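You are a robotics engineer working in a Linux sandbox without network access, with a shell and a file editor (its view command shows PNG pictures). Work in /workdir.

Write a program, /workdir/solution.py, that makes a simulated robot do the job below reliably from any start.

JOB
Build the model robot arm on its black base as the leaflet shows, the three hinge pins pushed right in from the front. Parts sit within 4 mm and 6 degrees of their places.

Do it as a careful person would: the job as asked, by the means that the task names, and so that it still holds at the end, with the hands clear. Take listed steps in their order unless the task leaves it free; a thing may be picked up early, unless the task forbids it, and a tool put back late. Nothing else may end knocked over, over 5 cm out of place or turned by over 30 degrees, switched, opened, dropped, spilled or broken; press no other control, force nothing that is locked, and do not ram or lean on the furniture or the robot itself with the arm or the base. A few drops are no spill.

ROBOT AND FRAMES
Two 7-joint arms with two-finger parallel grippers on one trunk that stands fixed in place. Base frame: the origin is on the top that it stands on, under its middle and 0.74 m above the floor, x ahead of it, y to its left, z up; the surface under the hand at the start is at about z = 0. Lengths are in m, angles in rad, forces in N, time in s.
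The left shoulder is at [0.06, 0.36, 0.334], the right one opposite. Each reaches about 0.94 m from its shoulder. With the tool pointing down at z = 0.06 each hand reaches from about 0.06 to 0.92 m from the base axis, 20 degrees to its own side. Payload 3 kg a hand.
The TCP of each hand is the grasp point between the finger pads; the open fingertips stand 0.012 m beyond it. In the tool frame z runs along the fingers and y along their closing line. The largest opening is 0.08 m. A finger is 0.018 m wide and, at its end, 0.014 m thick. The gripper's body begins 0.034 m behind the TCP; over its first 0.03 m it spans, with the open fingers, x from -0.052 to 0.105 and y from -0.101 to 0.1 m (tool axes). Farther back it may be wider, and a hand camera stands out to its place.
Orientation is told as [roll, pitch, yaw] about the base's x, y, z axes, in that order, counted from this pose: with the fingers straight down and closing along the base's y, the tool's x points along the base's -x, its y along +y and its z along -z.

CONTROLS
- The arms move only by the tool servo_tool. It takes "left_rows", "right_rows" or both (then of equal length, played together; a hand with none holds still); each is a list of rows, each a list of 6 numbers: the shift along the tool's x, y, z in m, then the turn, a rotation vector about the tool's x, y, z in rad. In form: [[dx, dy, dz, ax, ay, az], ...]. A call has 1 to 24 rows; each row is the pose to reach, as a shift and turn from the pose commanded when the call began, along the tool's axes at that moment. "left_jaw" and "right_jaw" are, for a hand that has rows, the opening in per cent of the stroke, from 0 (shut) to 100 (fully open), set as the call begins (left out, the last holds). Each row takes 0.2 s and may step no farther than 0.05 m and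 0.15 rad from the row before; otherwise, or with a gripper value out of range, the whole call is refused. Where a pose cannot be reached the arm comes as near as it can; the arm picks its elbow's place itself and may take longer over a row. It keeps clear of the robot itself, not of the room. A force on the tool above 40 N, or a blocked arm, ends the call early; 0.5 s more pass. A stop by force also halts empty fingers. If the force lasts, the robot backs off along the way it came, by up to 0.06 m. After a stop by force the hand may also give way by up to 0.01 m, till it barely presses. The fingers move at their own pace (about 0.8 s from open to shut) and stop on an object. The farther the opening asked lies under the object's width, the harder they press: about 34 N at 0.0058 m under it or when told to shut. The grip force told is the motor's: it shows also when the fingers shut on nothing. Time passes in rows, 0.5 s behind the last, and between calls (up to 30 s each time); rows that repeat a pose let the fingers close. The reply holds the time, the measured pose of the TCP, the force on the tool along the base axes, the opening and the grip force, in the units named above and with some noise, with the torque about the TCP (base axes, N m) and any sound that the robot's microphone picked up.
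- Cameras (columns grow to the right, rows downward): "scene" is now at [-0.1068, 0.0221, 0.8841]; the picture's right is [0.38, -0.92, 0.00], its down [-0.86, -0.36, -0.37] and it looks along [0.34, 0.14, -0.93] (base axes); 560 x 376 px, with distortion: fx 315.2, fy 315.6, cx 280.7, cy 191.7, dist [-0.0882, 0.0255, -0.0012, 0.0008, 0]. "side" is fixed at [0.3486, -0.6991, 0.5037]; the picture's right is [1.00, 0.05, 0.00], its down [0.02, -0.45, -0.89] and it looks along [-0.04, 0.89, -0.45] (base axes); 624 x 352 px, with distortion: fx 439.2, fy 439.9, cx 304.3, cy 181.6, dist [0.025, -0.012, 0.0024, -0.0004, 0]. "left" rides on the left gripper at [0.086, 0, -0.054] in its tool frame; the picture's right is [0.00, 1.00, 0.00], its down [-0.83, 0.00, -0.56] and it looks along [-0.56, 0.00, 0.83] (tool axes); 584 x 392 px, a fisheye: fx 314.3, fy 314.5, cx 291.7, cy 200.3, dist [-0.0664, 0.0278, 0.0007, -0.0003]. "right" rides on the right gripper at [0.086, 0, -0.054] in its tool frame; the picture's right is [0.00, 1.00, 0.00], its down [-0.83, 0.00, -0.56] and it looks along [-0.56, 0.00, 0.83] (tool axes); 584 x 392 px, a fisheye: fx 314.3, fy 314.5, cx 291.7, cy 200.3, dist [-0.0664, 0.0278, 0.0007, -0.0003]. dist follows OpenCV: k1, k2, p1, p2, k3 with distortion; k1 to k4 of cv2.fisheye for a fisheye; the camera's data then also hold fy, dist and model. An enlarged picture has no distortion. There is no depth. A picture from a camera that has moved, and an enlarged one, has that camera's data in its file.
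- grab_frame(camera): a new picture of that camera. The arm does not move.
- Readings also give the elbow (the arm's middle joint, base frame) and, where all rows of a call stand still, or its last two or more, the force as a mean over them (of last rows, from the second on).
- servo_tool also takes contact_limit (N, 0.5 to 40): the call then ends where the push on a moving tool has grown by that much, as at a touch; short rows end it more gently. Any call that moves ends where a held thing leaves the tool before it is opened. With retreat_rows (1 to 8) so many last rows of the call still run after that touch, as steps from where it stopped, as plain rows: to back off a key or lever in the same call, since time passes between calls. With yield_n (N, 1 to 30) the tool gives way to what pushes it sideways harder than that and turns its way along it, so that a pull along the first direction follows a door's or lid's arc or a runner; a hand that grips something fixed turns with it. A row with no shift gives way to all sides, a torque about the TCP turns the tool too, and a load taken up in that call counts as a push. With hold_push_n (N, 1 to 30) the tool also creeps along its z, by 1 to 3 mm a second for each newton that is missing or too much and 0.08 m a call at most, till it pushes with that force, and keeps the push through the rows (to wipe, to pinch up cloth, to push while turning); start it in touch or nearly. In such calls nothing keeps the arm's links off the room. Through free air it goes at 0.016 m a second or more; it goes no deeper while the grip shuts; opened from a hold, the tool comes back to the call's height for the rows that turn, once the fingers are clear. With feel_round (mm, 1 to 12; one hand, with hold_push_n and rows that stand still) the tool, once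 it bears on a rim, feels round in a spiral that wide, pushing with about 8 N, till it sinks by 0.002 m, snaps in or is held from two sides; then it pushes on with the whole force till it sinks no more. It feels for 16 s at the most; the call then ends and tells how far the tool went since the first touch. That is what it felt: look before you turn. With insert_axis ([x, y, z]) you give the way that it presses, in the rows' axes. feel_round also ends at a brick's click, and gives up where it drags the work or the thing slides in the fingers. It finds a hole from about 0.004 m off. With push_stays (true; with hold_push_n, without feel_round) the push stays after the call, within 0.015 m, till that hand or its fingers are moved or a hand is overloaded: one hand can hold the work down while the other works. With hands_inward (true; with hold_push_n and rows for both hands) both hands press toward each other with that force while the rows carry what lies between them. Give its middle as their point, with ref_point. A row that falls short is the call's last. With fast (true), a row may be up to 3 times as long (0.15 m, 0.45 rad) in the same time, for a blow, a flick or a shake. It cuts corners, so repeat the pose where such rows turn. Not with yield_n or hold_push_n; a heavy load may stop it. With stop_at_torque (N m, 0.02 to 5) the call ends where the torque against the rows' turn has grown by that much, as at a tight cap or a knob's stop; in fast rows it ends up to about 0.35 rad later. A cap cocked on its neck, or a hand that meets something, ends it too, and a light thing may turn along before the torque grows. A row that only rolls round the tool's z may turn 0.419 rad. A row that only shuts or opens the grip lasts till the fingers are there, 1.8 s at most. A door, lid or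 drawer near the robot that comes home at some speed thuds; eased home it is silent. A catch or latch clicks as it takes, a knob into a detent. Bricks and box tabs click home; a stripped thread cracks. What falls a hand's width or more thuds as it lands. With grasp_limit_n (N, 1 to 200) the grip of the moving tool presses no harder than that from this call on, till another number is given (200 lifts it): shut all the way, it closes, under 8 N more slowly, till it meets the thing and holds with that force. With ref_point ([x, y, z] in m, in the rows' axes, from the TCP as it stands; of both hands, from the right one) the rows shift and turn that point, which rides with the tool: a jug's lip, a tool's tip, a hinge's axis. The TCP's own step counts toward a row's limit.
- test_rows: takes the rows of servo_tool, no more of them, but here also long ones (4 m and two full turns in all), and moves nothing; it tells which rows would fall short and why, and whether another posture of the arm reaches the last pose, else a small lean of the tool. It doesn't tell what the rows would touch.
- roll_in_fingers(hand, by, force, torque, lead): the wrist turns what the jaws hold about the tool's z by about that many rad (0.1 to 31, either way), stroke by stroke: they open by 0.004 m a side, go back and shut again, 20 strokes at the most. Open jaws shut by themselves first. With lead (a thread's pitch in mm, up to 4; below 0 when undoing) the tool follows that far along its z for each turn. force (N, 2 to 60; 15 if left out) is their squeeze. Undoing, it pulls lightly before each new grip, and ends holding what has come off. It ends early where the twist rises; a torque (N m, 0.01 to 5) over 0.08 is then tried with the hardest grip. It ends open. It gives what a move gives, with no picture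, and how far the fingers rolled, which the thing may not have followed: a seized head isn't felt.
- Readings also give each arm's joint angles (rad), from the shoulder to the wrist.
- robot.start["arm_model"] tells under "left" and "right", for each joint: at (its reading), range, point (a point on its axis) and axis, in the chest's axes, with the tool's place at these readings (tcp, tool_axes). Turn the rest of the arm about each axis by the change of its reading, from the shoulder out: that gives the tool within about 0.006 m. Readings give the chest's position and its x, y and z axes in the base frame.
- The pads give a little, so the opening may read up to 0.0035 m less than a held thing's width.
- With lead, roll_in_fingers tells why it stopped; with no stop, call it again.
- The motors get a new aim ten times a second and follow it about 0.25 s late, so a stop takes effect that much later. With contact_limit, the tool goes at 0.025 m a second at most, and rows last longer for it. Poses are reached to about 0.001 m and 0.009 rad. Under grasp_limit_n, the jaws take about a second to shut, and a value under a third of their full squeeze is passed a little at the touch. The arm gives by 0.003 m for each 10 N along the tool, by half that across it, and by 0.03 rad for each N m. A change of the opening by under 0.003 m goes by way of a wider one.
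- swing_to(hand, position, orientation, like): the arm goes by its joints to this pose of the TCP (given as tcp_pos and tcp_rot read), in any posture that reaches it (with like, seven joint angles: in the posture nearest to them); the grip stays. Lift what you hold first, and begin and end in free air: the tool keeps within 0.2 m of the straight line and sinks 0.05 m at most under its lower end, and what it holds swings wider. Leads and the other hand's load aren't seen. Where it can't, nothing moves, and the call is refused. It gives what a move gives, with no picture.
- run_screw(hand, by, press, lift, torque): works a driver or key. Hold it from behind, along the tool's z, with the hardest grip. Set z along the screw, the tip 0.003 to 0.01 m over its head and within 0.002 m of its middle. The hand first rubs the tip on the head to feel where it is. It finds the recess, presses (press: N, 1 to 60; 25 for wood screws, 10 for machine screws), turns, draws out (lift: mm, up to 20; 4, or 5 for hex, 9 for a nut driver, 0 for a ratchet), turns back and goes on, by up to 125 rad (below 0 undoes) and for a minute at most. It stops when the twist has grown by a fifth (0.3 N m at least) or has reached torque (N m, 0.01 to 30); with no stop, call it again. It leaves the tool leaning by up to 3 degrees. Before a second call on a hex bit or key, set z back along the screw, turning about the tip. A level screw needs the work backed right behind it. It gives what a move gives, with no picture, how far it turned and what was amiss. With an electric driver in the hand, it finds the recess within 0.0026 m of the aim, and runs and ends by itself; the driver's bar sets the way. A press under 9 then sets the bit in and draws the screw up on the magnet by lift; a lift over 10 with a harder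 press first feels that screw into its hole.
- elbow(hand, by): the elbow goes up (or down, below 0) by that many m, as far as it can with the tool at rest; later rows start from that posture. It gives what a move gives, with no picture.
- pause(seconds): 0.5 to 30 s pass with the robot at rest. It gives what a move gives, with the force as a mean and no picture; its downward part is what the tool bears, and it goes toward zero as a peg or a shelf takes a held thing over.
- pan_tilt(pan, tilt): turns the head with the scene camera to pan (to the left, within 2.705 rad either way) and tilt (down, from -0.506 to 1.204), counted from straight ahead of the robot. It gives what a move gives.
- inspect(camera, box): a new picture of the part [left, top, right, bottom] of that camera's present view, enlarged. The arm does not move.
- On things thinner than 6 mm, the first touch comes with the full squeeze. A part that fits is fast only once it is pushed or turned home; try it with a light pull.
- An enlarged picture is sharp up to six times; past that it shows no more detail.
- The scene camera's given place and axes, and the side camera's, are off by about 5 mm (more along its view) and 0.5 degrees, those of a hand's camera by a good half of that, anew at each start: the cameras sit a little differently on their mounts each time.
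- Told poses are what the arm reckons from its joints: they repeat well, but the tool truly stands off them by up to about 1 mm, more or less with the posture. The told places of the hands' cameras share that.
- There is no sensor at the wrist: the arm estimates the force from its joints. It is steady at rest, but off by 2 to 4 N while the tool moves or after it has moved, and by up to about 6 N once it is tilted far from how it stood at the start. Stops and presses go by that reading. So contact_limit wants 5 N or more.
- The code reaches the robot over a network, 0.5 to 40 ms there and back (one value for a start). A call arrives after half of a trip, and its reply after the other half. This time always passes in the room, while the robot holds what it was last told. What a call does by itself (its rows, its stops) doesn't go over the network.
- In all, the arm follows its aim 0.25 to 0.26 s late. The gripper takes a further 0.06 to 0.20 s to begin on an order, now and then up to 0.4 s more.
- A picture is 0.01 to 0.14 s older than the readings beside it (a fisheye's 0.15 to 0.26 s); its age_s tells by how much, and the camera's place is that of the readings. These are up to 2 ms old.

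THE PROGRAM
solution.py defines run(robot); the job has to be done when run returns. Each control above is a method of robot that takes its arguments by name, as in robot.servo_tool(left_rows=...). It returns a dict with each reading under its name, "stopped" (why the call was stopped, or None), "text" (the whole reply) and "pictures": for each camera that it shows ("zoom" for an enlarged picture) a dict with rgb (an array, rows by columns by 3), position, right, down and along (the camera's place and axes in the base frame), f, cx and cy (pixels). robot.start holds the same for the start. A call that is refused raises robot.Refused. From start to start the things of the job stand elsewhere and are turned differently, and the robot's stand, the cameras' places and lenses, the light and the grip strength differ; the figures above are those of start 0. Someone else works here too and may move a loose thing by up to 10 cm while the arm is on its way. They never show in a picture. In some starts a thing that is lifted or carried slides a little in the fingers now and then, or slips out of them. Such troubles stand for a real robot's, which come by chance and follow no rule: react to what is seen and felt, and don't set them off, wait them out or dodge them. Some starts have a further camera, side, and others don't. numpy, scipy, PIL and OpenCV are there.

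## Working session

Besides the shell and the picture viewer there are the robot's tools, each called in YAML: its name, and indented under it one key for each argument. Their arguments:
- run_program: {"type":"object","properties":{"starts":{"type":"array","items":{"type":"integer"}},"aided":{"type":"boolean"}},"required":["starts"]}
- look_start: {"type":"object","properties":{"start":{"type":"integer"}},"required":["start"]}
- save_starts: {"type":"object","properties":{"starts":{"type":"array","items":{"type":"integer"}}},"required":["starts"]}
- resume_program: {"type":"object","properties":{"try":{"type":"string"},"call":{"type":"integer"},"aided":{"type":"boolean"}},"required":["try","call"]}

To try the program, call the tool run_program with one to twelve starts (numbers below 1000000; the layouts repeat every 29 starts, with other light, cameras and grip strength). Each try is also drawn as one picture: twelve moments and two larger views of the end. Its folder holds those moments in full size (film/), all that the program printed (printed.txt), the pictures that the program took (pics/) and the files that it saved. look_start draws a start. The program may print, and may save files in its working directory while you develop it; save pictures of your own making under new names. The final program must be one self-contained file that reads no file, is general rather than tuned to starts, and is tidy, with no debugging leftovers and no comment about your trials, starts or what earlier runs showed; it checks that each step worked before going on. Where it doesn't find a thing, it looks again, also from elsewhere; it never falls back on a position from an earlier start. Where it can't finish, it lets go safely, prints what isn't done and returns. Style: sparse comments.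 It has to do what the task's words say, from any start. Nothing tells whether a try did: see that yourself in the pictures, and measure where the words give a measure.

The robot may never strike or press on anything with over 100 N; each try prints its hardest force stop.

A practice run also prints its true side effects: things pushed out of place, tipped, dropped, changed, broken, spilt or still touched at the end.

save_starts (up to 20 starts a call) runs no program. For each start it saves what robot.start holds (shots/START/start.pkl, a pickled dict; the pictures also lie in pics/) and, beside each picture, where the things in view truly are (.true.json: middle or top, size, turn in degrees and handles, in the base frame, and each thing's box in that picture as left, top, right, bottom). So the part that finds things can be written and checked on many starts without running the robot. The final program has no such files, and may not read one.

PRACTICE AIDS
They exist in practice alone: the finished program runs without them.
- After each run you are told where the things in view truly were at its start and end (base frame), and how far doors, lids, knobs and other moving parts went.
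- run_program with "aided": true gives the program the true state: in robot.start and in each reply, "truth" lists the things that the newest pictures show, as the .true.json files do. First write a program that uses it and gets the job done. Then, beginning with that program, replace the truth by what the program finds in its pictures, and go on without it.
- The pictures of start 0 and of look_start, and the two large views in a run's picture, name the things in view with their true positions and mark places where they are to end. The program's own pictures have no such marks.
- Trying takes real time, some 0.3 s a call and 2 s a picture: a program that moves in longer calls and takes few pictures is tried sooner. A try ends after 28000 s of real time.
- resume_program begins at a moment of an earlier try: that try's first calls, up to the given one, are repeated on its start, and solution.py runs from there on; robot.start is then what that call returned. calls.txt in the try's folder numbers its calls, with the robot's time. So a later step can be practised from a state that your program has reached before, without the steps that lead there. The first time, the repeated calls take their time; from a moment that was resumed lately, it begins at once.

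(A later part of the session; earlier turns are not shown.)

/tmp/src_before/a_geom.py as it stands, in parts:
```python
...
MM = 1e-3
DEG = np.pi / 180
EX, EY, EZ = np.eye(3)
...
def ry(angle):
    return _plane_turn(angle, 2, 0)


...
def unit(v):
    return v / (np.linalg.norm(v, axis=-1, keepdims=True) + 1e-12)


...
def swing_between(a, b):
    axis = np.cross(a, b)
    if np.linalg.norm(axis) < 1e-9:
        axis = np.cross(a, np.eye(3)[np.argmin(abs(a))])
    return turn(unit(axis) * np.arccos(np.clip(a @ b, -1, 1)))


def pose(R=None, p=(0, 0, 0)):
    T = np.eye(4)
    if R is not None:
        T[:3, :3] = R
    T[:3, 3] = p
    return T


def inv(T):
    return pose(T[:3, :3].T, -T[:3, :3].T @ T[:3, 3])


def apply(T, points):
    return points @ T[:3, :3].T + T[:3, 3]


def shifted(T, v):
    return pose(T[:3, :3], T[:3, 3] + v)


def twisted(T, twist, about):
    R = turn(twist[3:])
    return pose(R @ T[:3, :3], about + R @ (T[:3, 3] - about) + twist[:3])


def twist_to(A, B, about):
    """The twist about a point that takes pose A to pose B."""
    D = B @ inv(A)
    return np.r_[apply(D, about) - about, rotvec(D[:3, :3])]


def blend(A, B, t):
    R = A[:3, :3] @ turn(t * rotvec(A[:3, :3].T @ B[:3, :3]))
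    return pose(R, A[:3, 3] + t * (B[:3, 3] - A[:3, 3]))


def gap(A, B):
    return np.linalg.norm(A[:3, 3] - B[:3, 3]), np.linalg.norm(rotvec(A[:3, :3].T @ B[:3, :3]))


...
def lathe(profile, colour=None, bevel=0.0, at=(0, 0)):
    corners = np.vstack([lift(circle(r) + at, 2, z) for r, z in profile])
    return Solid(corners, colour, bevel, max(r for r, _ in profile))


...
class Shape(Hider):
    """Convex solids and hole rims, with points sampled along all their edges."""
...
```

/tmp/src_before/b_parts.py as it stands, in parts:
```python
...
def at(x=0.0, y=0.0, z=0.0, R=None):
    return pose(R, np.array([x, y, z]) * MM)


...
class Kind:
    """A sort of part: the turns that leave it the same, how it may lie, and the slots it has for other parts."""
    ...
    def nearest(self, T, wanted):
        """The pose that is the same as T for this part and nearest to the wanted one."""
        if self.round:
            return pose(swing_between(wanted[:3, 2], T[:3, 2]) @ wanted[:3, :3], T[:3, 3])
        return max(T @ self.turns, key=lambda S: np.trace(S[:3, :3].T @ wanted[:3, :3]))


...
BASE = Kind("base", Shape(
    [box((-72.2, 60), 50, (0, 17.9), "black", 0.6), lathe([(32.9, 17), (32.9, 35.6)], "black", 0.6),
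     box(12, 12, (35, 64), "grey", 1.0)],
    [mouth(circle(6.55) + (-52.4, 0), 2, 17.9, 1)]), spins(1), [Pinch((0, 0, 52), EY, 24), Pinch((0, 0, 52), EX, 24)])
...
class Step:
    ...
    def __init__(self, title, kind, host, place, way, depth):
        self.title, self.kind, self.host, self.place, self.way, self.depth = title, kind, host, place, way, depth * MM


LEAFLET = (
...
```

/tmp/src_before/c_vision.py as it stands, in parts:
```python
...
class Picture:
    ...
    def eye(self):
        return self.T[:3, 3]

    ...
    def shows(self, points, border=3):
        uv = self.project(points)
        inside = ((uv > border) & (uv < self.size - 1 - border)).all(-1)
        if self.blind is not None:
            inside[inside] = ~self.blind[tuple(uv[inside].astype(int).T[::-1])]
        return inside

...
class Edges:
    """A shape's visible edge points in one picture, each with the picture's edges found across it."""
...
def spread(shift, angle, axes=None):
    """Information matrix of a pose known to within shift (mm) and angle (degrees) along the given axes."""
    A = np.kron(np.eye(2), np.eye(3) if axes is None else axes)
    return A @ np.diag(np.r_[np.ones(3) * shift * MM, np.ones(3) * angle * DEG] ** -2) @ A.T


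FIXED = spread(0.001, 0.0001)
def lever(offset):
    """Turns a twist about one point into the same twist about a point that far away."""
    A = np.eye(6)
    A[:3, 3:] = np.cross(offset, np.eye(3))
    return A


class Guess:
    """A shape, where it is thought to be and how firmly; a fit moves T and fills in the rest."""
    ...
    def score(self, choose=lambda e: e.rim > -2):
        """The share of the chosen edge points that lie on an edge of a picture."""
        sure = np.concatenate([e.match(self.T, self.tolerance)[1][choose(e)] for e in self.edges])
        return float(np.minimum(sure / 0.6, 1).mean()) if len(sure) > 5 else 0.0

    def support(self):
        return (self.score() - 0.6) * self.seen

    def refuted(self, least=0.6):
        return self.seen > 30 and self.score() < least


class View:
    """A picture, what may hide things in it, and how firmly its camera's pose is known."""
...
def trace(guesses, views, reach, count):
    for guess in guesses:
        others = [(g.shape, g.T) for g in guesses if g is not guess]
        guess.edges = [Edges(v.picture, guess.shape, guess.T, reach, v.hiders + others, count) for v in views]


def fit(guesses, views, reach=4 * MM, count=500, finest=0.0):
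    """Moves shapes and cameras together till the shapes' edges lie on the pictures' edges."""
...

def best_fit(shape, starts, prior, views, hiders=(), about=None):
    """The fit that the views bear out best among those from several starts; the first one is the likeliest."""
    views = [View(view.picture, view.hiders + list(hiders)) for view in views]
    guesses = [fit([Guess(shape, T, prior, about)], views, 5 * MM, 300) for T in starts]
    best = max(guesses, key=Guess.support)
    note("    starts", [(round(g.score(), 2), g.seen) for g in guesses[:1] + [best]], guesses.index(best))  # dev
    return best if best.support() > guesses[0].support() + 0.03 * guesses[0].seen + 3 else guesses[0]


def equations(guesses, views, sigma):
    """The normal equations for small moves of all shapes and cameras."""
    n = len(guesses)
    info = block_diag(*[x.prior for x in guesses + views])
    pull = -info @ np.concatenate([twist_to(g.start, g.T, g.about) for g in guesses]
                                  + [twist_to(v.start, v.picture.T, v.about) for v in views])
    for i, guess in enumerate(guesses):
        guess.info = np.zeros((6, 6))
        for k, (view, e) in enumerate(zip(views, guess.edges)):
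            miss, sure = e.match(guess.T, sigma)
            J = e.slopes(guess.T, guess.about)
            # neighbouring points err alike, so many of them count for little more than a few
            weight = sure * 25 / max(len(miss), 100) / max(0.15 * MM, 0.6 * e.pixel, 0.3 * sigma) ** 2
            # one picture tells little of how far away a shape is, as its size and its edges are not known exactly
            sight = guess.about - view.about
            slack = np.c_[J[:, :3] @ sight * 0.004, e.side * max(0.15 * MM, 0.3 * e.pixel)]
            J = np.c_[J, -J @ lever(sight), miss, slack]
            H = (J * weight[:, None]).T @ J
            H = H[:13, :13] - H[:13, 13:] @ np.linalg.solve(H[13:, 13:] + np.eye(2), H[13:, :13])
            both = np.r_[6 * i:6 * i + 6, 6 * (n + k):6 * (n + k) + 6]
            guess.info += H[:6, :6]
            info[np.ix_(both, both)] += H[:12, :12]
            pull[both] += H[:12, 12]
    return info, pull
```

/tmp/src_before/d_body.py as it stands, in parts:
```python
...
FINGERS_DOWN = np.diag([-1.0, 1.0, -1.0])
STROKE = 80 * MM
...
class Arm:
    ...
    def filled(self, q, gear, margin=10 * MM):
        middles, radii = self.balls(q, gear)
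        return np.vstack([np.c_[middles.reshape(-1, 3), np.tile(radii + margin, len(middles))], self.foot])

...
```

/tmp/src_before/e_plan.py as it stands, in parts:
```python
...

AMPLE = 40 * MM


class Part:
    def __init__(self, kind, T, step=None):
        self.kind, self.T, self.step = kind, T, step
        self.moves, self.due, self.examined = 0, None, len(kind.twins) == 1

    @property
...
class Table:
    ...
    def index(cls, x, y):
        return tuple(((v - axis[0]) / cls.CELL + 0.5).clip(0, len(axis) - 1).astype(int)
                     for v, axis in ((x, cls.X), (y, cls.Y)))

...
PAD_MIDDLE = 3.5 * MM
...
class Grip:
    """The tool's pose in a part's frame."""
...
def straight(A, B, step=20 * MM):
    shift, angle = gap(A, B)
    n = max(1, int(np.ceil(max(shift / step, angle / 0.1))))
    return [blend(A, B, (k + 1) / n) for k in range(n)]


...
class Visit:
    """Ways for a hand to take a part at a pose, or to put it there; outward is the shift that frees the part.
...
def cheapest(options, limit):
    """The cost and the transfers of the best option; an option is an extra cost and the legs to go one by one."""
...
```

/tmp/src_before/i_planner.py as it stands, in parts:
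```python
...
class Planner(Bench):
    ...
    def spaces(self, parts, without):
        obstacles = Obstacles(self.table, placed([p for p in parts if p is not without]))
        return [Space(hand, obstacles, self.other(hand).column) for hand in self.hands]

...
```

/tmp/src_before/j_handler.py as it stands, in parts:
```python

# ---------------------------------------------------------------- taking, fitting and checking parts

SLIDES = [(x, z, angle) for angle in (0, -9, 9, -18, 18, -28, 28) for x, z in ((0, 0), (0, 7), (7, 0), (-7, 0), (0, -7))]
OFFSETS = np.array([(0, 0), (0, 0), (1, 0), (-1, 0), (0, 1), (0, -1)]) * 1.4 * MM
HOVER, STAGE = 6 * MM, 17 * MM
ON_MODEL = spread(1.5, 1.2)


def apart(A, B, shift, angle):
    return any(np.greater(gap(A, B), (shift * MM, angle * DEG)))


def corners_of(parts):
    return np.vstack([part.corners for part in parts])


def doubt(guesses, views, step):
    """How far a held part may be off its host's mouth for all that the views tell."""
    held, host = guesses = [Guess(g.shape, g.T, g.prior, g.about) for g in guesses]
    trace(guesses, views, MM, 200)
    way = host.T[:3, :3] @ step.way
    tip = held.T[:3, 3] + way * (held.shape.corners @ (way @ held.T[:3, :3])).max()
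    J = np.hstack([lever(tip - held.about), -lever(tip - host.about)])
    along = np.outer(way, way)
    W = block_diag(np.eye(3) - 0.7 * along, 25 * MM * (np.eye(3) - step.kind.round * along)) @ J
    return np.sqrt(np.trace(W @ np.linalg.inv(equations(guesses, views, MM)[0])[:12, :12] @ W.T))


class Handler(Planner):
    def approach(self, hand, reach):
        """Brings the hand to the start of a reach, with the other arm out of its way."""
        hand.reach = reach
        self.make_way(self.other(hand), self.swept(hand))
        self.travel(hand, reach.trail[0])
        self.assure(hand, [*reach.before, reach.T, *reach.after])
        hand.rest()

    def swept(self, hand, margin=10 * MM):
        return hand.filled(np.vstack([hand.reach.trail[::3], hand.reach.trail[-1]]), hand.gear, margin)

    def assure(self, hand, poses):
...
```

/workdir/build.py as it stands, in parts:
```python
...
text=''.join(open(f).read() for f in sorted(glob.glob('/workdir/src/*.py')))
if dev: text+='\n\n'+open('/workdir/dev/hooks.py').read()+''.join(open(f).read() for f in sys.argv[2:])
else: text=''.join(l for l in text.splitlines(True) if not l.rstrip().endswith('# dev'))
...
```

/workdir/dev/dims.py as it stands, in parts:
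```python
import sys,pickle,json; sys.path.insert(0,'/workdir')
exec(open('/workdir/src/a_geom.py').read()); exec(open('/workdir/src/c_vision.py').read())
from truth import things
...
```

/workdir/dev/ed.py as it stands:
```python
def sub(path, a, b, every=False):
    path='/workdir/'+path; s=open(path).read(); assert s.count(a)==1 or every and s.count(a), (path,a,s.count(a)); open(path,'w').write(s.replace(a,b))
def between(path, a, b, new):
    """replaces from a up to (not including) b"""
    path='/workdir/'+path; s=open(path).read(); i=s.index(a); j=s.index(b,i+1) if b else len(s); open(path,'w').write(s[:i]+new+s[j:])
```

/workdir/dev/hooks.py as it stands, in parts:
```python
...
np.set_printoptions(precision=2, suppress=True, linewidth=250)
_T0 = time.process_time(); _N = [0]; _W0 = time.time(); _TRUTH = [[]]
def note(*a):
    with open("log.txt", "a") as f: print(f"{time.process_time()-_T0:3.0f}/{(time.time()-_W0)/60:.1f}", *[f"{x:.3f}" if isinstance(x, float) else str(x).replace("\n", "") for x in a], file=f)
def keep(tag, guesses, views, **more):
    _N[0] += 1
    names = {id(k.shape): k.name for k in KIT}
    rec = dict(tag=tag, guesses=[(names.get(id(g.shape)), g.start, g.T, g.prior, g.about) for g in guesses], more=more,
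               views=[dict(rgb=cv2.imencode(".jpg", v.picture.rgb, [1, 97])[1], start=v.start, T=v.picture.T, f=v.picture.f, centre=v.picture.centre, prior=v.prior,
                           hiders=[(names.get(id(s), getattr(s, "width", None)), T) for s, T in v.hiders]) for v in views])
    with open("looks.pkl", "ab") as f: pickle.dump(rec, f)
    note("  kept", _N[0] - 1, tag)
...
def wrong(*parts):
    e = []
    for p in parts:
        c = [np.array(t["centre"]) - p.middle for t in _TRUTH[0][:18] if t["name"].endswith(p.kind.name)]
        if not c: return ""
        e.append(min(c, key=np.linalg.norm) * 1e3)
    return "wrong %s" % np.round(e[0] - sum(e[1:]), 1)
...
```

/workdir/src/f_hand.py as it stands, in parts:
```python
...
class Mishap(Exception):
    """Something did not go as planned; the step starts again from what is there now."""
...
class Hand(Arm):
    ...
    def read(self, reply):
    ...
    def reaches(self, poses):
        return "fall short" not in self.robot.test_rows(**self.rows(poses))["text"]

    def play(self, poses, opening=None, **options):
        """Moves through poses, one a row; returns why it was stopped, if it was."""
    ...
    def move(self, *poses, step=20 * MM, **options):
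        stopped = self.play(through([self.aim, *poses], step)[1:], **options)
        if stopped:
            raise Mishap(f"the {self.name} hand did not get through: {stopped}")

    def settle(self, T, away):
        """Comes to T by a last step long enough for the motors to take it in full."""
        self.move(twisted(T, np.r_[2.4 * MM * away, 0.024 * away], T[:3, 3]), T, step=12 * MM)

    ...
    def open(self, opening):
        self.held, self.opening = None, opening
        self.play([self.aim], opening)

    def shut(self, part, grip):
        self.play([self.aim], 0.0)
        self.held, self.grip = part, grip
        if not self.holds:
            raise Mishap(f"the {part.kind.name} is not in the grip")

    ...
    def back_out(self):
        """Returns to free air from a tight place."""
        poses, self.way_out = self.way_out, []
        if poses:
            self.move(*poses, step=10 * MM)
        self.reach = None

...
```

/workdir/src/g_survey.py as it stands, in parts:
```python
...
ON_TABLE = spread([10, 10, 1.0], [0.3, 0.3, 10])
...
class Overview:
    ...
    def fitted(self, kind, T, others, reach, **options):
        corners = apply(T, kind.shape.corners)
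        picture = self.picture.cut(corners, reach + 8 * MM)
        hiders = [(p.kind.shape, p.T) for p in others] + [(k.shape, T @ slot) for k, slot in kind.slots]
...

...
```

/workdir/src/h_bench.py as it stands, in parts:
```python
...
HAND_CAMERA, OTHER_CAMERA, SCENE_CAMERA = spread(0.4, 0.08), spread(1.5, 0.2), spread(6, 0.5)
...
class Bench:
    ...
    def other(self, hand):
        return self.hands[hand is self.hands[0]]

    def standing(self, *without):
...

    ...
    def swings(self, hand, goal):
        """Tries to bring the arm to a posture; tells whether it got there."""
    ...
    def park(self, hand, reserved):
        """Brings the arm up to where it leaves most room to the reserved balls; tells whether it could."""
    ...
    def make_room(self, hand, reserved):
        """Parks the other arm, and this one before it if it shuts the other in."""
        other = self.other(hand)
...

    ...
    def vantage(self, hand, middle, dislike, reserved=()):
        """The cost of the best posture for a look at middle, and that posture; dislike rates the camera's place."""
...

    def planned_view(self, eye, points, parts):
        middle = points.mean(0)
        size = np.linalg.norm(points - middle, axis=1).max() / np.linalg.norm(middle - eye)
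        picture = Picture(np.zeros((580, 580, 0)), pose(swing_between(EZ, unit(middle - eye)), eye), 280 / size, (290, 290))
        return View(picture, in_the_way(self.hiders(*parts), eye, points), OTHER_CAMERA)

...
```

```bash
cd /workdir && export OMP_NUM_THREADS=1 OPENBLAS_NUM_THREADS=1 && (python dev/sim.py $(seq 0 2 28) > /tmp/simA.txt 2>&1 &) ; cd /workdir && export OMP_NUM_THREADS=1 OPENBLAS_NUM_THREADS=1 && (python dev/sim.py $(seq 1 2 27) > /tmp/simB.txt 2>&1 &) ; sleep 8
python - <<'EOF'
exec(open('dev/ed.py').read())
between('src/c_vision.py','def best_fit(','def equations(','''def refit(guesses, views, alternatives, least):
    """Fits shapes and cameras together; a shape that scores under its least is tried from its alternative starts."""

    def jointly(starts):
        fresh = [Guess(g.shape, T, g.prior, g.about) for g, T in zip(guesses, starts)]
        cameras = [View(v.picture, v.hiders, v.prior) for v in views]
        fit(fresh, cameras, 5 * MM)
        LAST[:] = fresh, cameras  # dev
        return fresh

    def alone(guess, starts):
        fixed = [View(v.picture, v.hiders + [(g.shape, g.T) for g in found if g is not guess]) for v in views]
        tries = [fit([Guess(guess.shape, T, guess.prior, guess.about)], fixed, 5 * MM, 300) for T in [guess.start, *starts]]
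        best = max(tries, key=Guess.support)
        note("    starts", [(round(g.score(), 2), g.seen) for g in tries[:1] + [best]], tries.index(best))  # dev
        return best.T if best.support() > tries[0].support() + 0.03 * tries[0].seen + 3 else guess.start

    found = jointly([guess.T for guess in guesses])
    return jointly([alone(guess, starts) if guess.refuted(bar) else guess.T
                    for guess, starts, bar in zip(found, alternatives, least)]) if any(
        guess.refuted(bar) for guess, bar in zip(found, least)) else found


''')
EOF
```

```text
(no output)
```

```bash
cd /workdir && python - <<'EOF'
exec(open('dev/ed.py').read())
between('src/c_vision.py','''    return jointly([alone(guess, starts)''','def equations(','''    starts = [alone(g, others) if g.refuted(bar) else g.start for g, others, bar in zip(found, alternatives, least)]
    return found if all(T is g.start for T, g in zip(starts, found)) else jointly(starts)


''')
sub('src/b_parts.py','''self.way, self.depth = title, kind, host, place, way, depth * MM
''','''self.way, self.depth = title, kind, host, place, way, depth * MM
        self.level = not way[2]
''')
sub('src/e_plan.py','''        self.moves, self.due, self.examined = 0, None, len(kind.twins) == 1
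''','''        self.due, self.outward, self.examined = None, UP, len(kind.twins) == 1
        self.moves = self.presses = 0
''')
sub('src/e_plan.py','''AMPLE = 40 * MM
''','''AMPLE = 40 * MM
UP, DOWN_TO_TABLE = 40 * MM * EZ, 25 * MM * EZ
''')
sub('dev/hooks.py','_T0 = time','LAST = []\n_T0 = time')
open('src/j_handler.py','w').write('''

# ---------------------------------------------------------------- taking, fitting and checking parts

SLIDES = [(x, z, angle) for angle in (0, -9, 9, -18, 18, -28, 28) for x, z in ((0, 0), (0, 7), (7, 0), (-7, 0), (0, -7))]
SWAYS = [axis * angle * DEG for axis in np.eye(3) for angle in (-4, -2.6, -1.3, 1.3, 2.6, 4)]
OFFSETS = np.array([(0, 0.3), (0, 0.3), (0, 1.2), (1, 0.3), (-1, 0.3), (0, -0.8)]) * MM
NUDGES = np.array([(0, 0), (0, 1.5), (1.5, -1.5), (-3, 0)]) * MM
HOVER, STAGE = 6 * MM, 17 * MM
ON_MODEL = spread(1.5, 1.2)
DOT = Kind("spot to press", Shape([lathe([(1, 0), (1, 1)])]))
POKES = [Grip(pose(FINGERS_DOWN @ ry(-tilt * DEG)) @ at(-9 * np.sign(tilt), 0, -12), 0.0) for tilt in range(-90, 91, 10)]


def apart(A, B, shift, angle):
    return any(np.greater(gap(A, B), (shift * MM, angle * DEG)))


def corners_of(parts):
    return np.vstack([part.corners for part in parts])


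def doubt(guesses, views, step, depthwise):
    """How far a part may be off its host's mouth for all that the views tell; depthwise weighs the way in."""
    part, host = guesses = [Guess(g.shape, g.T, g.prior, g.about) for g in guesses]
    trace(guesses, views, MM, 200)
    way = host.T[:3, :3] @ step.way
    tip = part.T[:3, 3] + way * (part.shape.corners @ (way @ part.T[:3, :3])).max()
    J = np.hstack([lever(tip - part.about), -lever(tip - host.about)])
    along = np.outer(way, way)
    W = block_diag(np.eye(3) - (1 - depthwise) * along, 25 * MM * (np.eye(3) - step.kind.round * along)) @ J
    return np.sqrt(np.trace(W @ np.linalg.inv(equations(guesses, views, MM)[0])[:12, :12] @ W.T))


class Handler(Planner):
    def approach(self, hand, reach):
        """Brings the hand to the start of a reach, with the other arm out of its way."""
        hand.reach = reach
        self.make_room(hand, self.swept(hand))
        self.travel(hand, reach.trail[0])
        self.assure(hand, [*reach.before, reach.T, *reach.after])
        hand.rest()

    def swept(self, hand, margin=10 * MM):
        return hand.filled(np.vstack([hand.reach.trail[::3], hand.reach.trail[-1]]), hand.gear, margin)

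    def assure(self, hand, poses):
        """Makes sure that the robot will let the hand through these poses."""
        if not hand.reaches(poses):
            self.park(self.other(hand), self.swept(hand, 45 * MM))
            if not hand.reaches(poses):
                raise Mishap(f"the {hand.name} arm cannot follow its path")

    def lose(self, part):
        self.parts = [p for p in self.parts if p not in self.with_riders(part)]
        raise Mishap(f"the {part.kind.name} is not where it should be")

    def spot(self, hand, part, reach):
        view = self.view(hand.camera, part.corners, [part], FIXED)
        guess = fit([Guess(part.kind.shape, part.T, ON_TABLE)], [view], reach)
        note("  spot", guess.score(), guess.seen, twist_to(part.T, guess.T, part.middle) * 1e3)  # dev
        keep("pick", [guess], [view], hand=hand.T)  # dev
        if guess.refuted():
            self.refuted.append(part)
            self.lose(part)
        part.T = guess.T
        return view

    def examine(self, part):
        """Looks at a part from the side to tell its ends and faces apart."""
        side = unit(np.cross(part.T[:3, 0], EZ))

        def dislike(eye):
            way, view = unit(eye - part.middle), self.planned_view(eye, part.corners, [part])
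            seen, whole = (len(Edges(view.picture, part.kind.shape, part.T, MM, hiders).local) for hiders in (view.hiders, ()))
            return 6 * (abs(way @ side) - 0.7) ** 2 + 6 * (way[2] - 0.7) ** 2 + 5 * (1 - seen / whole)

        hand, part.examined = self.observer(self.hands, part.middle, dislike), True
        if hand:
            view = self.spot(hand, part, 8 * MM)
            guesses = [fit([Guess(part.kind.shape, part.T @ twin, ON_TABLE)], [view], 4 * MM, 1500) for twin in part.kind.twins]
            note("  twins", [(round(g.score(), 2), round(g.score(lambda e: e.rim >= 0), 2)) for g in guesses])  # dev
            keep("twins", [max(guesses, key=Guess.support)], [view], hand=hand.T)  # dev
            part.T = max(guesses, key=lambda guess: guess.score() + guess.score(lambda e: e.rim >= 0)).T

    def pick(self, transfer):
        """Takes the part and tells so, unless it lies so differently that a new plan is called for."""
        hand, reach, part, planned = transfer.hand, transfer.take, transfer.part, transfer.part.T
        hand.open(reach.opening)
        self.approach(hand, reach)
        self.spot(hand, part, 8 * MM)
        if apart(part.T, planned, 4, 5):
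            hand.back_out()
            return False
        near = blend(reach.before[0], reach.T, 0.35)
        hand.way_out = [part.T @ inv(planned) @ reach.before[0]]
        hand.move(hand.way_out[0], part.T @ inv(planned) @ near, step=8 * MM)
        hand.rest()
        self.spot(hand, part, 4 * MM)
        change = part.T @ inv(planned)
        hand.settle(change @ near, unit((reach.before[0] - reach.T)[:3, 3]))
        hand.move(change @ reach.T, step=4 * MM, contact_limit=10)
        hand.shut(part, transfer.grip)
        part.outward, hand.way_out = UP, [change @ T for T in reach.after]
        hand.back_out()
        return True

    def swaying(self, part):
        """A guess at a part of the model, which rocks in its joints, and the poses that it may have rocked to."""
        if part.kind is BASE:
            return Guess(BASE.shape, part.T, spread([2, 2, 0.7], [0.3, 0.3, 1.5])), []
        foot = apply(self.base.T, 50 * MM * EZ)
        sway = lever(part.middle - foot)[:, 3:] * 2 * DEG
        return (Guess(part.kind.shape, part.T, np.linalg.inv(np.linalg.inv(spread(1, 1)) + sway @ sway.T)),
                [twisted(part.T, np.r_[0, 0, 0, self.base.T[:3, :3] @ angles], foot) for angles in SWAYS])

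    def snap(self, hand, cameras, parts, border=8 * MM):
        """Views of the part in the hand and, if there is one, of its host."""
        if not hand.holds:
            raise Mishap(f"the {hand.held.kind.name} has left the fingers")
        return [self.view(camera, corners_of(parts), parts, HAND_CAMERA if camera is hand.camera else OTHER_CAMERA, border)
                for camera in cameras]

    def measure(self, hand, parts, views, least=0.72):
        """Fits the held part, which may have slid in the fingers, and its host to the views."""
        part, *hosts = parts
        axes, pads = hand.T[:3, :3], apply(hand.T, PAD_MIDDLE * EZ)
        held = (Guess(part.kind.shape, part.T, spread([1.5, 0.4, 1.5], [0.6, 2.5, 0.6], axes), pads),
                [twisted(part.T, np.r_[axes @ (x, 0, z) * MM, axes[:, 1] * angle * DEG], pads) for x, z, angle in SLIDES[1:]])
        guesses, alternatives = zip(held, *map(self.swaying, hosts))
        guesses = refit(guesses, views, alternatives, (least, 0.8))
        note("  align", [(round(g.score(), 2), g.seen) for g in guesses], "held", np.kron(np.eye(2), axes.T) @ twist_to(part.T, guesses[0].T, pads) * 1e3, "host", hosts and twist_to(hosts[0].T, guesses[1].T, hosts[0].middle) * 1e3, wrong(*[Part(p.kind, g.T) for p, g in zip(parts, guesses)]))  # dev
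        keep("align " + part.kind.name, *LAST, hand=hand.T)  # dev
        return guesses

    def accept(self, hand, parts, guesses):
        if any(guess.refuted(0.5) for guess in guesses):
            raise Mishap(f"the {hand.held.kind.name} or its seat does not look as it should")
        for part, guess in zip(parts, guesses):
            self.shift(part, guess.T)
        hand.grip = Grip(inv(hand.held.T) @ hand.T, hand.grip.width, hand.grip.cost)

    def sits_as_planned(self, transfer):
        hand, parts = transfer.hand, [transfer.hand.held]
        self.accept(hand, parts, self.measure(hand, parts, self.snap(hand, [hand.camera], parts, 18 * MM), np.inf))
        return not apart(hand.grip.T, transfer.grip.T, 3.5, 4)

    def second_opinion(self, hands, parts, rate, reserved=()):
        """A view of a part and its host from where it leaves least doubt, as rate tells; none if no hand gets there."""
        points = corners_of(parts)
        hand = self.observer(hands, (points.min(0) + points.max(0)) / 2,
                             lambda eye: 3 / MM * rate([self.planned_view(eye, points, parts)]), reserved)
        return [self.view(hand.camera, points, parts, OTHER_CAMERA)] if hand else []

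    def align(self, hand, step, looks):
        """Measures the held part against its host with its own camera, and with the other from where it helps most."""
        parts = [hand.held, self.host(step)]
        views = self.snap(hand, [hand.camera], parts)
        guesses = self.measure(hand, parts, views)
        for look in range(2):
            if look < looks or doubt(guesses, views, step, 0.3) > 0.65 * MM:
                views += self.second_opinion([self.other(hand)], parts, lambda more: doubt(guesses, views + more, step, 0.3),
                                             [self.swept(hand)])
                guesses = self.measure(hand, parts, views)
        note("  doubt", doubt(guesses, views, step, 0.3) / MM)  # dev
        self.accept(hand, parts, guesses)

    def seat_pose(self, hand, step, short):
        """The tool's pose that has the held part that far short of its place."""
        return shifted(step.kind.nearest(self.goal(step), hand.held.T) @ hand.grip.T, -short * self.way(step))

    def short(self, part, step):
        return (self.goal(step)[:3, 3] - part.T[:3, 3]) @ self.way(step)

    def across(self, step):
        return self.host(step).T[:3, :3] @ np.eye(3)[step.way == 0].T

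    def push_home(self, hand, step):
        """Slides the held part in, by stages where the model could be pushed over; tells whether it got home."""
        parts, way, rest, stalls = [hand.held, self.host(step)], self.way(step), self.goal(step), 0
        while stalls < len(NUDGES):
            before = self.short(hand.held, step)
            travel = STAGE if step.level and before > STAGE + 3 * MM else before + 1.5 * MM
            hand.play(straight(hand.aim, shifted(hand.aim, travel * way), 2.5 * MM), contact_limit=5 + stalls)
            if step.level or stalls or not hand.holds:
                hand.rest()
                self.accept(hand, parts, self.measure(hand, parts, self.snap(hand, self.cameras(parts), parts)))
            now, given = self.short(hand.held, step), (self.goal(step) - rest)[:3, 3] @ way
            note("  short", now * 1e3, "given", given * 1e3, "push", hand.force @ way, wrong(*parts))  # dev
            if now < (3 if step.level or stalls else 1.2) * MM:
                return True
            if now > step.depth - 3 * MM:
                break
            if now > before - 1.5 * MM or given > 7 * MM:
                ease = self.across(step) @ NUDGES[stalls] * step.level - (max(given, 0) + 2 * MM) * way
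                hand.move(shifted(hand.aim, ease), step=2.5 * MM)
                self.shift(parts[1], shifted(parts[1].T, -max(given, 0) * way))
                stalls += 1
        hand.move(shifted(hand.aim, (now - given - step.depth - HOVER) * way), step=4 * MM)
        self.shift(parts[1], rest @ inv(step.place))
        return False

    def seat(self, hand, step):
        """Lines the held part up before its seat and slides it in, a little to each side if it will not go."""
        start = hand.aim
        for attempt, offset in enumerate(OFFSETS):
            for _ in range(3):
                hover = self.seat_pose(hand, step, step.depth + HOVER)
                hand.way_out = [hover, start]
                hand.move(hover, step=5 * MM, contact_limit=10)
                hand.rest()
                self.align(hand, step, 1 + (attempt == 1))
                if not apart(hover, self.seat_pose(hand, step, step.depth + HOVER), 4, 4):
                    break
            home = self.seat_pose(hand, step, 0)
            self.assure(hand, [home, home @ inv(hand.reach.T) @ hand.reach.after[0]])
            hand.settle(shifted(self.seat_pose(hand, step, step.depth + 2.5 * MM), self.across(step) @ offset), -self.way(step))
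            if self.push_home(hand, step):
                return
        raise Mishap(f"the {step.title} does not go in")

    def release(self, hand):
        hand.way_out = [hand.aim @ inv(hand.reach.T) @ T for T in hand.reach.after]
        hand.open(hand.reach.opening)
        hand.back_out()

    def insert(self, transfer):
        hand, part, step = transfer.hand, transfer.hand.held, transfer.goal.step
        self.approach(hand, transfer.put)
        if self.sits_as_planned(transfer):
            self.seat(hand, step)
            part.step, part.T, hand.held = step, step.kind.nearest(part.T, self.goal(step)), None
            self.release(hand)
            hand.open(STROKE)
            if not self.confirm(step):
                part.step, part.outward = None, -self.way(step) * (step.depth + HOVER)
                raise Mishap(f"the {step.title} does not sit right")

    def set_down(self, transfer):
        hand, part = transfer.hand, transfer.hand.held
        self.approach(hand, transfer.put)
        if self.sits_as_planned(transfer):
            goal = part.kind.nearest(transfer.goal.T, part.T)
            T = goal @ hand.grip.T
            hand.way_out = [shifted(T, DOWN_TO_TABLE), hand.aim]
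            hand.move(hand.way_out[0])
            hand.settle(shifted(T, 7 * MM * EZ), EZ)
            for _ in range(3):
                if hand.T[2, 3] > T[2, 3] + MM:
                    hand.play(straight(hand.aim, shifted(T, -2 * MM * EZ), 1.5 * MM), contact_limit=5)
            part.T, part.moves, hand.held = goal, part.moves + 1, None
            self.release(hand)
            self.spot(hand, part, 8 * MM)

    def weigh_up(self, step, views):
        """Measures a fitted part against its host, wherever along its way in it may be."""
        part, host = self.fitted(step), self.host(step)
        for _ in range(2):
            home = step.kind.nearest(self.goal(step), part.T)
            own = (Guess(step.kind.shape, part.T, ON_MODEL),
                   [shifted(home, -self.way(step) * s) for s in np.arange(0, step.depth, 5 * MM)])
            guesses, alternatives = zip(own, self.swaying(host))
            guesses = refit(guesses, views, alternatives, (np.inf, 0.8))
            if guesses[1].refuted(0.5):
                break
            self.shift(host, guesses[1].T)
        if not any(guess.refuted(0.5) for guess in guesses):
            self.shift(part, guesses[0].T)
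        keep("after " + step.title, *LAST)  # dev
        note("  check", step.title, [(round(g.score(), 2), g.seen) for g in guesses], "doubt", doubt(guesses, views, step, 1) / MM, "rel", twist_to(step.place, step.kind.nearest(inv(host.T) @ part.T, step.place), step.place[:3, 3]) * 1e3, wrong(part, host))  # dev
        return guesses

    def sits(self, step, shift, angle):
        return not apart(step.kind.nearest(self.fitted(step).T, self.goal(step)), self.goal(step), shift, angle)

    def look_over(self, step):
        """Finds out how a fitted part sits; if the cameras leave doubt where they are, one goes to a better place."""
        parts = [self.fitted(step), self.host(step)]
        views = [self.view(camera, corners_of(parts), parts, OTHER_CAMERA) for camera in self.cameras(parts)]
        guesses = self.weigh_up(step, views) if views else [Guess(step.kind.shape, parts[0].T, ON_MODEL), self.swaying(parts[1])[0]]
        if views and any(guess.refuted() for guess in guesses):
            views = []
        if doubt(guesses, views, step, 1) > MM or not self.sits(step, 2.5, 5):
            views += self.second_opinion(self.hands, parts, lambda more: doubt(guesses, views + more, step, 1))
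            if views:
                own, host = self.weigh_up(step, views)
                if host.refuted(0.5):
                    raise Mishap("the model is not where it was")
                if own.refuted(0.5):
                    self.lose(parts[0])

    def press(self, step):
        """Pushes a part the rest of its way with closed fingers."""
        part, way = self.fitted(step), self.way(step)
        travel = self.short(part, step) + 10 * MM
        outer = next((p for p in self.with_riders(part)[::-1] if self.way(p.step) @ way > 0.9))
        heel = outer.T[:3, 3] + way * (((outer.corners - outer.T[:3, 3]) @ way).min() - 3 * MM)
        spot = Part(DOT, pose(swing_between(EZ, -way), heel))
        transfers = cheapest([(0, [(Visit(space, spot, -10 * MM * way, False, POKES),)])
                              for space in self.spaces(self.standing(), None)], 9)[1]
        part.presses += 1
        note("PRESS", step.title, self.short(part, step) * 1e3, transfers and (transfers[0].hand.name, transfers[0].put.T[:3, 2], transfers[0].put.cost))  # dev
        if transfers:
            hand, reach = transfers[0].hand, transfers[0].put
            hand.open(0.0)
            self.approach(hand, reach)
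            hand.way_out = reach.before[::-1]
            hand.move(*reach.before[1:], reach.T, step=5 * MM, contact_limit=8)
            hand.play(straight(hand.aim, shifted(reach.T, travel * way), 1.2 * MM), contact_limit=4 + part.presses)
            hand.move(reach.T, step=3 * MM)
            hand.back_out()
            hand.open(STROKE)

    def confirm(self, step):
        """Checks a fitted part, presses it home if it stands short, and tells whether it sits right."""
        part = self.fitted(step)
        self.look_over(step)
        while step.level and part.presses < 4 and self.short(part, step) > (1 + 0.4 * part.presses) * MM:
            self.press(step)
            self.look_over(step)
        return self.sits(step, 3.5, 6)
''')
sub('src/h_bench.py','''    def planned_view(self''','''    def observer(self, hands, middle, dislike, reserved=()):
        """Brings one of the hands to a good place for a look at middle; gives that hand, if one got there."""
        for _, q, hand in sorted(((*self.vantage(hand, middle, dislike, reserved), hand) for hand in hands), key=lambda v: v[0]):
            note("  vantage", hand.name, _)  # dev
            if q is not None and self.swings(hand, q):
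                hand.open(STROKE)
                return hand
        return None

    def cameras(self, parts):
        """The hands' cameras that have the parts in view as they stand."""
        points = np.vstack([part.corners for part in parts])
        return [hand.camera for hand in self.hands if hand.held is parts[0]
                or hand.camera.shows(points).mean() > 0.6 and np.linalg.norm(hand.camera.eye - points.mean(0)) < 0.42]

    def planned_view(self''')
EOF
cat /tmp/simA.txt /tmp/simB.txt
```

```text
 0 0.29,0.17,-122  0.8 1.1 3.0 2.9 0.9 3.8 1.4 0.2 0.2 0.9 -0.1 1.3 0.4 -0.3 14s
 2 0.38,0.20, -10  0.5 0.0 1.1 1.8 1.2 2.4 1.4 0.0 1.0 0.8 2.0 1.4 -0.2 -0.4 6s
 4 0.29,0.13, -87  3.5 -0.0 1.5 1.6 0.7 1.2 1.9 -0.6 -0.1 0.3 0.5 1.3 -0.1 -0.4 6s
 6 0.39,0.20, 180  0.7 0.1 0.7 1.6 2.5 2.1 X!!base motor(take -0.3 put inf) -0.3 -0.5 0.4 -0.6 0.8 0.8 -0.3 5s
 8 0.33,0.18, -80  0.8 0.5 1.5 1.3 -0.6 2.2 1.0 0.4 -0.5 X>2.1 1.1 0.7 0.4 -0.4 4s
10 0.33,0.03, 177  0.4 -0.5 0.8 1.4 -0.7 2.3 X!!base motor(take 0.5 put inf) 0.4 X>4.5 0.8 1.2 1.9 1.1 -0.2 8s
12 0.31,0.09,   0  1.2 0.3 X>4.6 1.1 -0.7 2.2 2.4 -0.4 -0.6 X>2.9 -0.1 1.1 0.1 -0.4 8s
14 0.32,0.25,  51  X!!dial ring(take inf put 0.1) 1.9 X>4.0 1.8 1.2 2.6 1.0 -0.7 -0.1 X>4.4 0.3 0.6 -0.0 -0.3 17s
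 1 0.32,-0.01,-173  0.1 0.1 1.9 1.4 -0.1 2.3 2.0 -0.4 0.5 -0.1 1.2 1.8 0.0 -0.2 9s
 3 0.28,0.09, -96  0.5 -0.4 0.6 2.5 1.1 2.5 1.1 -0.5 -0.6 X>1.3 -0.3 X!!wrist pin(take 2.0 put 0.7) -0.2 -0.4 16s
 5 0.36,0.21, -19  1.5 1.0 3.1 1.9 -0.1 2.1 1.8 -0.7 0.9 1.6 1.1 1.3 0.1 -0.4 6s
 7 0.32,0.07, -79  -0.1 0.5 1.9 1.1 -0.3 2.0 1.1 -0.6 -0.6 0.1 X>2.1 1.4 -0.0 -0.4 4s
 9 0.34,0.09, -54  0.7 0.6 0.4 2.2 4.3 2.0 1.2 -0.5 -0.7 -0.4 X>4.0 1.4 -0.2 -0.4 11s
11 0.33,0.08, -81  1.6 -0.3 0.5 1.2 -0.1 1.1 0.9 -0.5 X!!top motor(take inf put -0.3) -0.2 -0.3 0.6 -0.2 -0.4 8s
```

```bash
cd /workdir && python - <<'EOF'
exec(open('dev/ed.py').read())
between('src/j_handler.py','    def push_home(self','    def seat(self','''    def remeasure(self, hand, parts):
        hand.rest()
        self.accept(hand, parts, self.measure(hand, parts, self.snap(hand, self.cameras(parts), parts)))

    def push_home(self, hand, step):
        """Slides the held part in, by stages where the model could be pushed over; tells whether it got home."""
        parts, way, stalls = [hand.held, self.host(step)], self.way(step), 0
        while stalls < len(NUDGES):
            before, rest = self.short(hand.held, step), self.goal(step)
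            travel = STAGE if step.level and before > STAGE + 3 * MM else before + 1.5 * MM
            hand.play(straight(hand.aim, shifted(hand.aim, travel * way), 2.5 * MM), contact_limit=5 + stalls)
            if step.level or stalls or not hand.holds:
                self.remeasure(hand, parts)
            now, given = self.short(hand.held, step), (self.goal(step) - rest)[:3, 3] @ way
            note("  short", now * 1e3, "given", given * 1e3, "push", hand.force @ way, wrong(*parts))  # dev
            if now < (3 if step.level or stalls else 1.2) * MM:
                return True
            at_mouth = now > step.depth - 3 * MM
            if at_mouth or now > before - 1.5 * MM or given > 7 * MM:
                ease = self.across(step) @ NUDGES[stalls] * step.level - (max(given, 0) + 2 * MM) * way
                hand.move(shifted(hand.aim, ease), step=2.5 * MM)
                self.shift(parts[1], shifted(parts[1].T, -max(given, 0) * way))
                self.remeasure(hand, parts)
                stalls = len(NUDGES) if at_mouth else stalls + 1
        hand.move(shifted(hand.aim, (self.short(hand.held, step) - step.depth - HOVER) * way), step=4 * MM)
        return False

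''')
sub('src/j_handler.py','''                raise Mishap(f"the {step.title} does not sit right")
''','')
sub('src/h_bench.py','''        for _, q, hand in sorted(((*self.vantage(hand, middle, dislike, reserved), hand) for hand in hands), key=lambda v: v[0]):
''','''        options = [(*self.vantage(hand, middle, dislike, reserved), hand) for hand in hands if not hand.held]
        for _, q, hand in sorted(options, key=lambda option: option[0]):
''')
EOF
sleep 100; sort -n /tmp/simA.txt /tmp/simB.txt
```

```text
 0 0.29,0.17,-122  0.8 1.1 3.0 2.9 0.9 3.8 1.4 0.2 0.2 0.9 -0.1 1.3 0.4 -0.3 14s
 1 0.32,-0.01,-173  0.1 0.1 1.9 1.4 -0.1 2.3 2.0 -0.4 0.5 -0.1 1.2 1.8 0.0 -0.2 9s
 2 0.38,0.20, -10  0.5 0.0 1.1 1.8 1.2 2.4 1.4 0.0 1.0 0.8 2.0 1.4 -0.2 -0.4 6s
 3 0.28,0.09, -96  0.5 -0.4 0.6 2.5 1.1 2.5 1.1 -0.5 -0.6 X>1.3 -0.3 X!!wrist pin(take 2.0 put 0.7) -0.2 -0.4 16s
 4 0.29,0.13, -87  3.5 -0.0 1.5 1.6 0.7 1.2 1.9 -0.6 -0.1 0.3 0.5 1.3 -0.1 -0.4 6s
 5 0.36,0.21, -19  1.5 1.0 3.1 1.9 -0.1 2.1 1.8 -0.7 0.9 1.6 1.1 1.3 0.1 -0.4 6s
 6 0.39,0.20, 180  0.7 0.1 0.7 1.6 2.5 2.1 X!!base motor(take -0.3 put inf) -0.3 -0.5 0.4 -0.6 0.8 0.8 -0.3 5s
 7 0.32,0.07, -79  -0.1 0.5 1.9 1.1 -0.3 2.0 1.1 -0.6 -0.6 0.1 X>2.1 1.4 -0.0 -0.4 4s
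 8 0.33,0.18, -80  0.8 0.5 1.5 1.3 -0.6 2.2 1.0 0.4 -0.5 X>2.1 1.1 0.7 0.4 -0.4 4s
 9 0.34,0.09, -54  0.7 0.6 0.4 2.2 4.3 2.0 1.2 -0.5 -0.7 -0.4 X>4.0 1.4 -0.2 -0.4 11s
10 0.33,0.03, 177  0.4 -0.5 0.8 1.4 -0.7 2.3 X!!base motor(take 0.5 put inf) 0.4 X>4.5 0.8 1.2 1.9 1.1 -0.2 8s
11 0.33,0.08, -81  1.6 -0.3 0.5 1.2 -0.1 1.1 0.9 -0.5 X!!top motor(take inf put -0.3) -0.2 -0.3 0.6 -0.2 -0.4 8s
12 0.31,0.09,   0  1.2 0.3 X>4.6 1.1 -0.7 2.2 2.4 -0.4 -0.6 X>2.9 -0.1 1.1 0.1 -0.4 8s
13 0.26,0.04,-115  X!!dial ring(take inf put 0.2) -0.3 1.7 5.6 -0.6 2.3 0.9 -0.5 0.3 1.7 -0.4 2.0 0.9 -0.4 32s
14 0.32,0.25,  51  X!!dial ring(take inf put 0.1) 1.9 X>4.0 1.8 1.2 2.6 1.0 -0.7 -0.1 X>4.4 0.3 0.6 -0.0 -0.3 17s
15 0.35,0.24,-166  1.5 -0.1 2.7 1.5 -0.0 1.0 2.3 0.3 0.1 1.6 X!!wrist housing(take inf put 0.0) 3.3 -0.2 -0.3 9s
16 0.33,0.21,-123  0.2 -0.1 0.9 X!!shoulder pin(take 0.2 put 2.6) 0.3 2.6 1.0 -0.4 -0.4 1.0 0.9 0.6 1.1 -0.2 20s
17 0.29,0.40, -91  1.0 0.8 1.3 X!!shoulder pin(take -0.3 put inf) 0.3 X!!elbow pin(take -0.3 put inf) 2.4 0.0 0.6 X>4.8 -0.3 X!!wrist pin(take 0.3 put inf) -0.2 -0.4 27s
18 0.36,0.23, -69  0.2 1.3 0.6 1.4 -0.2 1.3 1.1 -0.4 0.2 0.6 -0.4 0.6 -0.2 -0.4 3s
19 0.32,0.12, -80  0.6 -0.7 1.3 1.7 -0.7 2.1 1.1 -0.3 0.1 -0.2 0.4 1.2 -0.2 -0.4 2s
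20 0.30,0.11, -79  0.5 0.0 0.7 1.2 -0.5 1.2 0.9 -0.6 -0.1 -0.5 X>4.6 0.8 0.4 -0.4 6s
21 0.33,0.14,  16  0.6 -0.2 0.6 1.2 -0.0 2.1 1.9 -0.4 -0.6 -0.4 2.9 1.1 -0.2 -0.4 4s
22 0.31,-0.04, -80  0.8 0.1 X>3.3 1.3 X>5.4 X!!elbow pin(take 0.2 put 0.9) 1.0 -0.7 -0.6 1.6 0.4 X!!wrist pin(take 1.3 put 0.7) -0.2 -0.1 38s
23 0.25,0.07, 117  0.4 -0.7 0.5 3.4 0.4 2.0 2.1 0.4 -0.2 X>1.9 X>2.8 0.9 0.2 -0.2 13s
24 0.32,0.02,  92  0.2 X>4.7 0.4 1.3 0.1 1.0 1.0 -0.6 -0.7 X>2.9 X>3.1 X!!wrist pin(take 1.0 put 0.7) 0.3 -0.2 29s
25 0.33,0.17, 130  0.2 0.1 0.5 2.8 3.1 2.1 1.7 -0.2 0.2 0.4 3.1 1.5 0.2 -0.3 9s
26 0.33,0.12,-100  0.5 0.1 0.5 1.2 X>4.4 1.2 0.9 0.6 -0.1 X>2.9 X>3.9 0.7 -0.2 -0.4 14s
27 0.36,0.18,  89  0.5 0.2 1.9 1.2 -0.2 2.3 1.7 0.1 -0.7 0.7 X>1.9 1.2 0.1 -0.1 5s
28 0.32,0.10, -90  0.7 0.2 2.1 1.7 1.0 2.1 1.2 -0.4 0.4 X>2.3 -0.1 0.8 1.0 -0.4 5s
```

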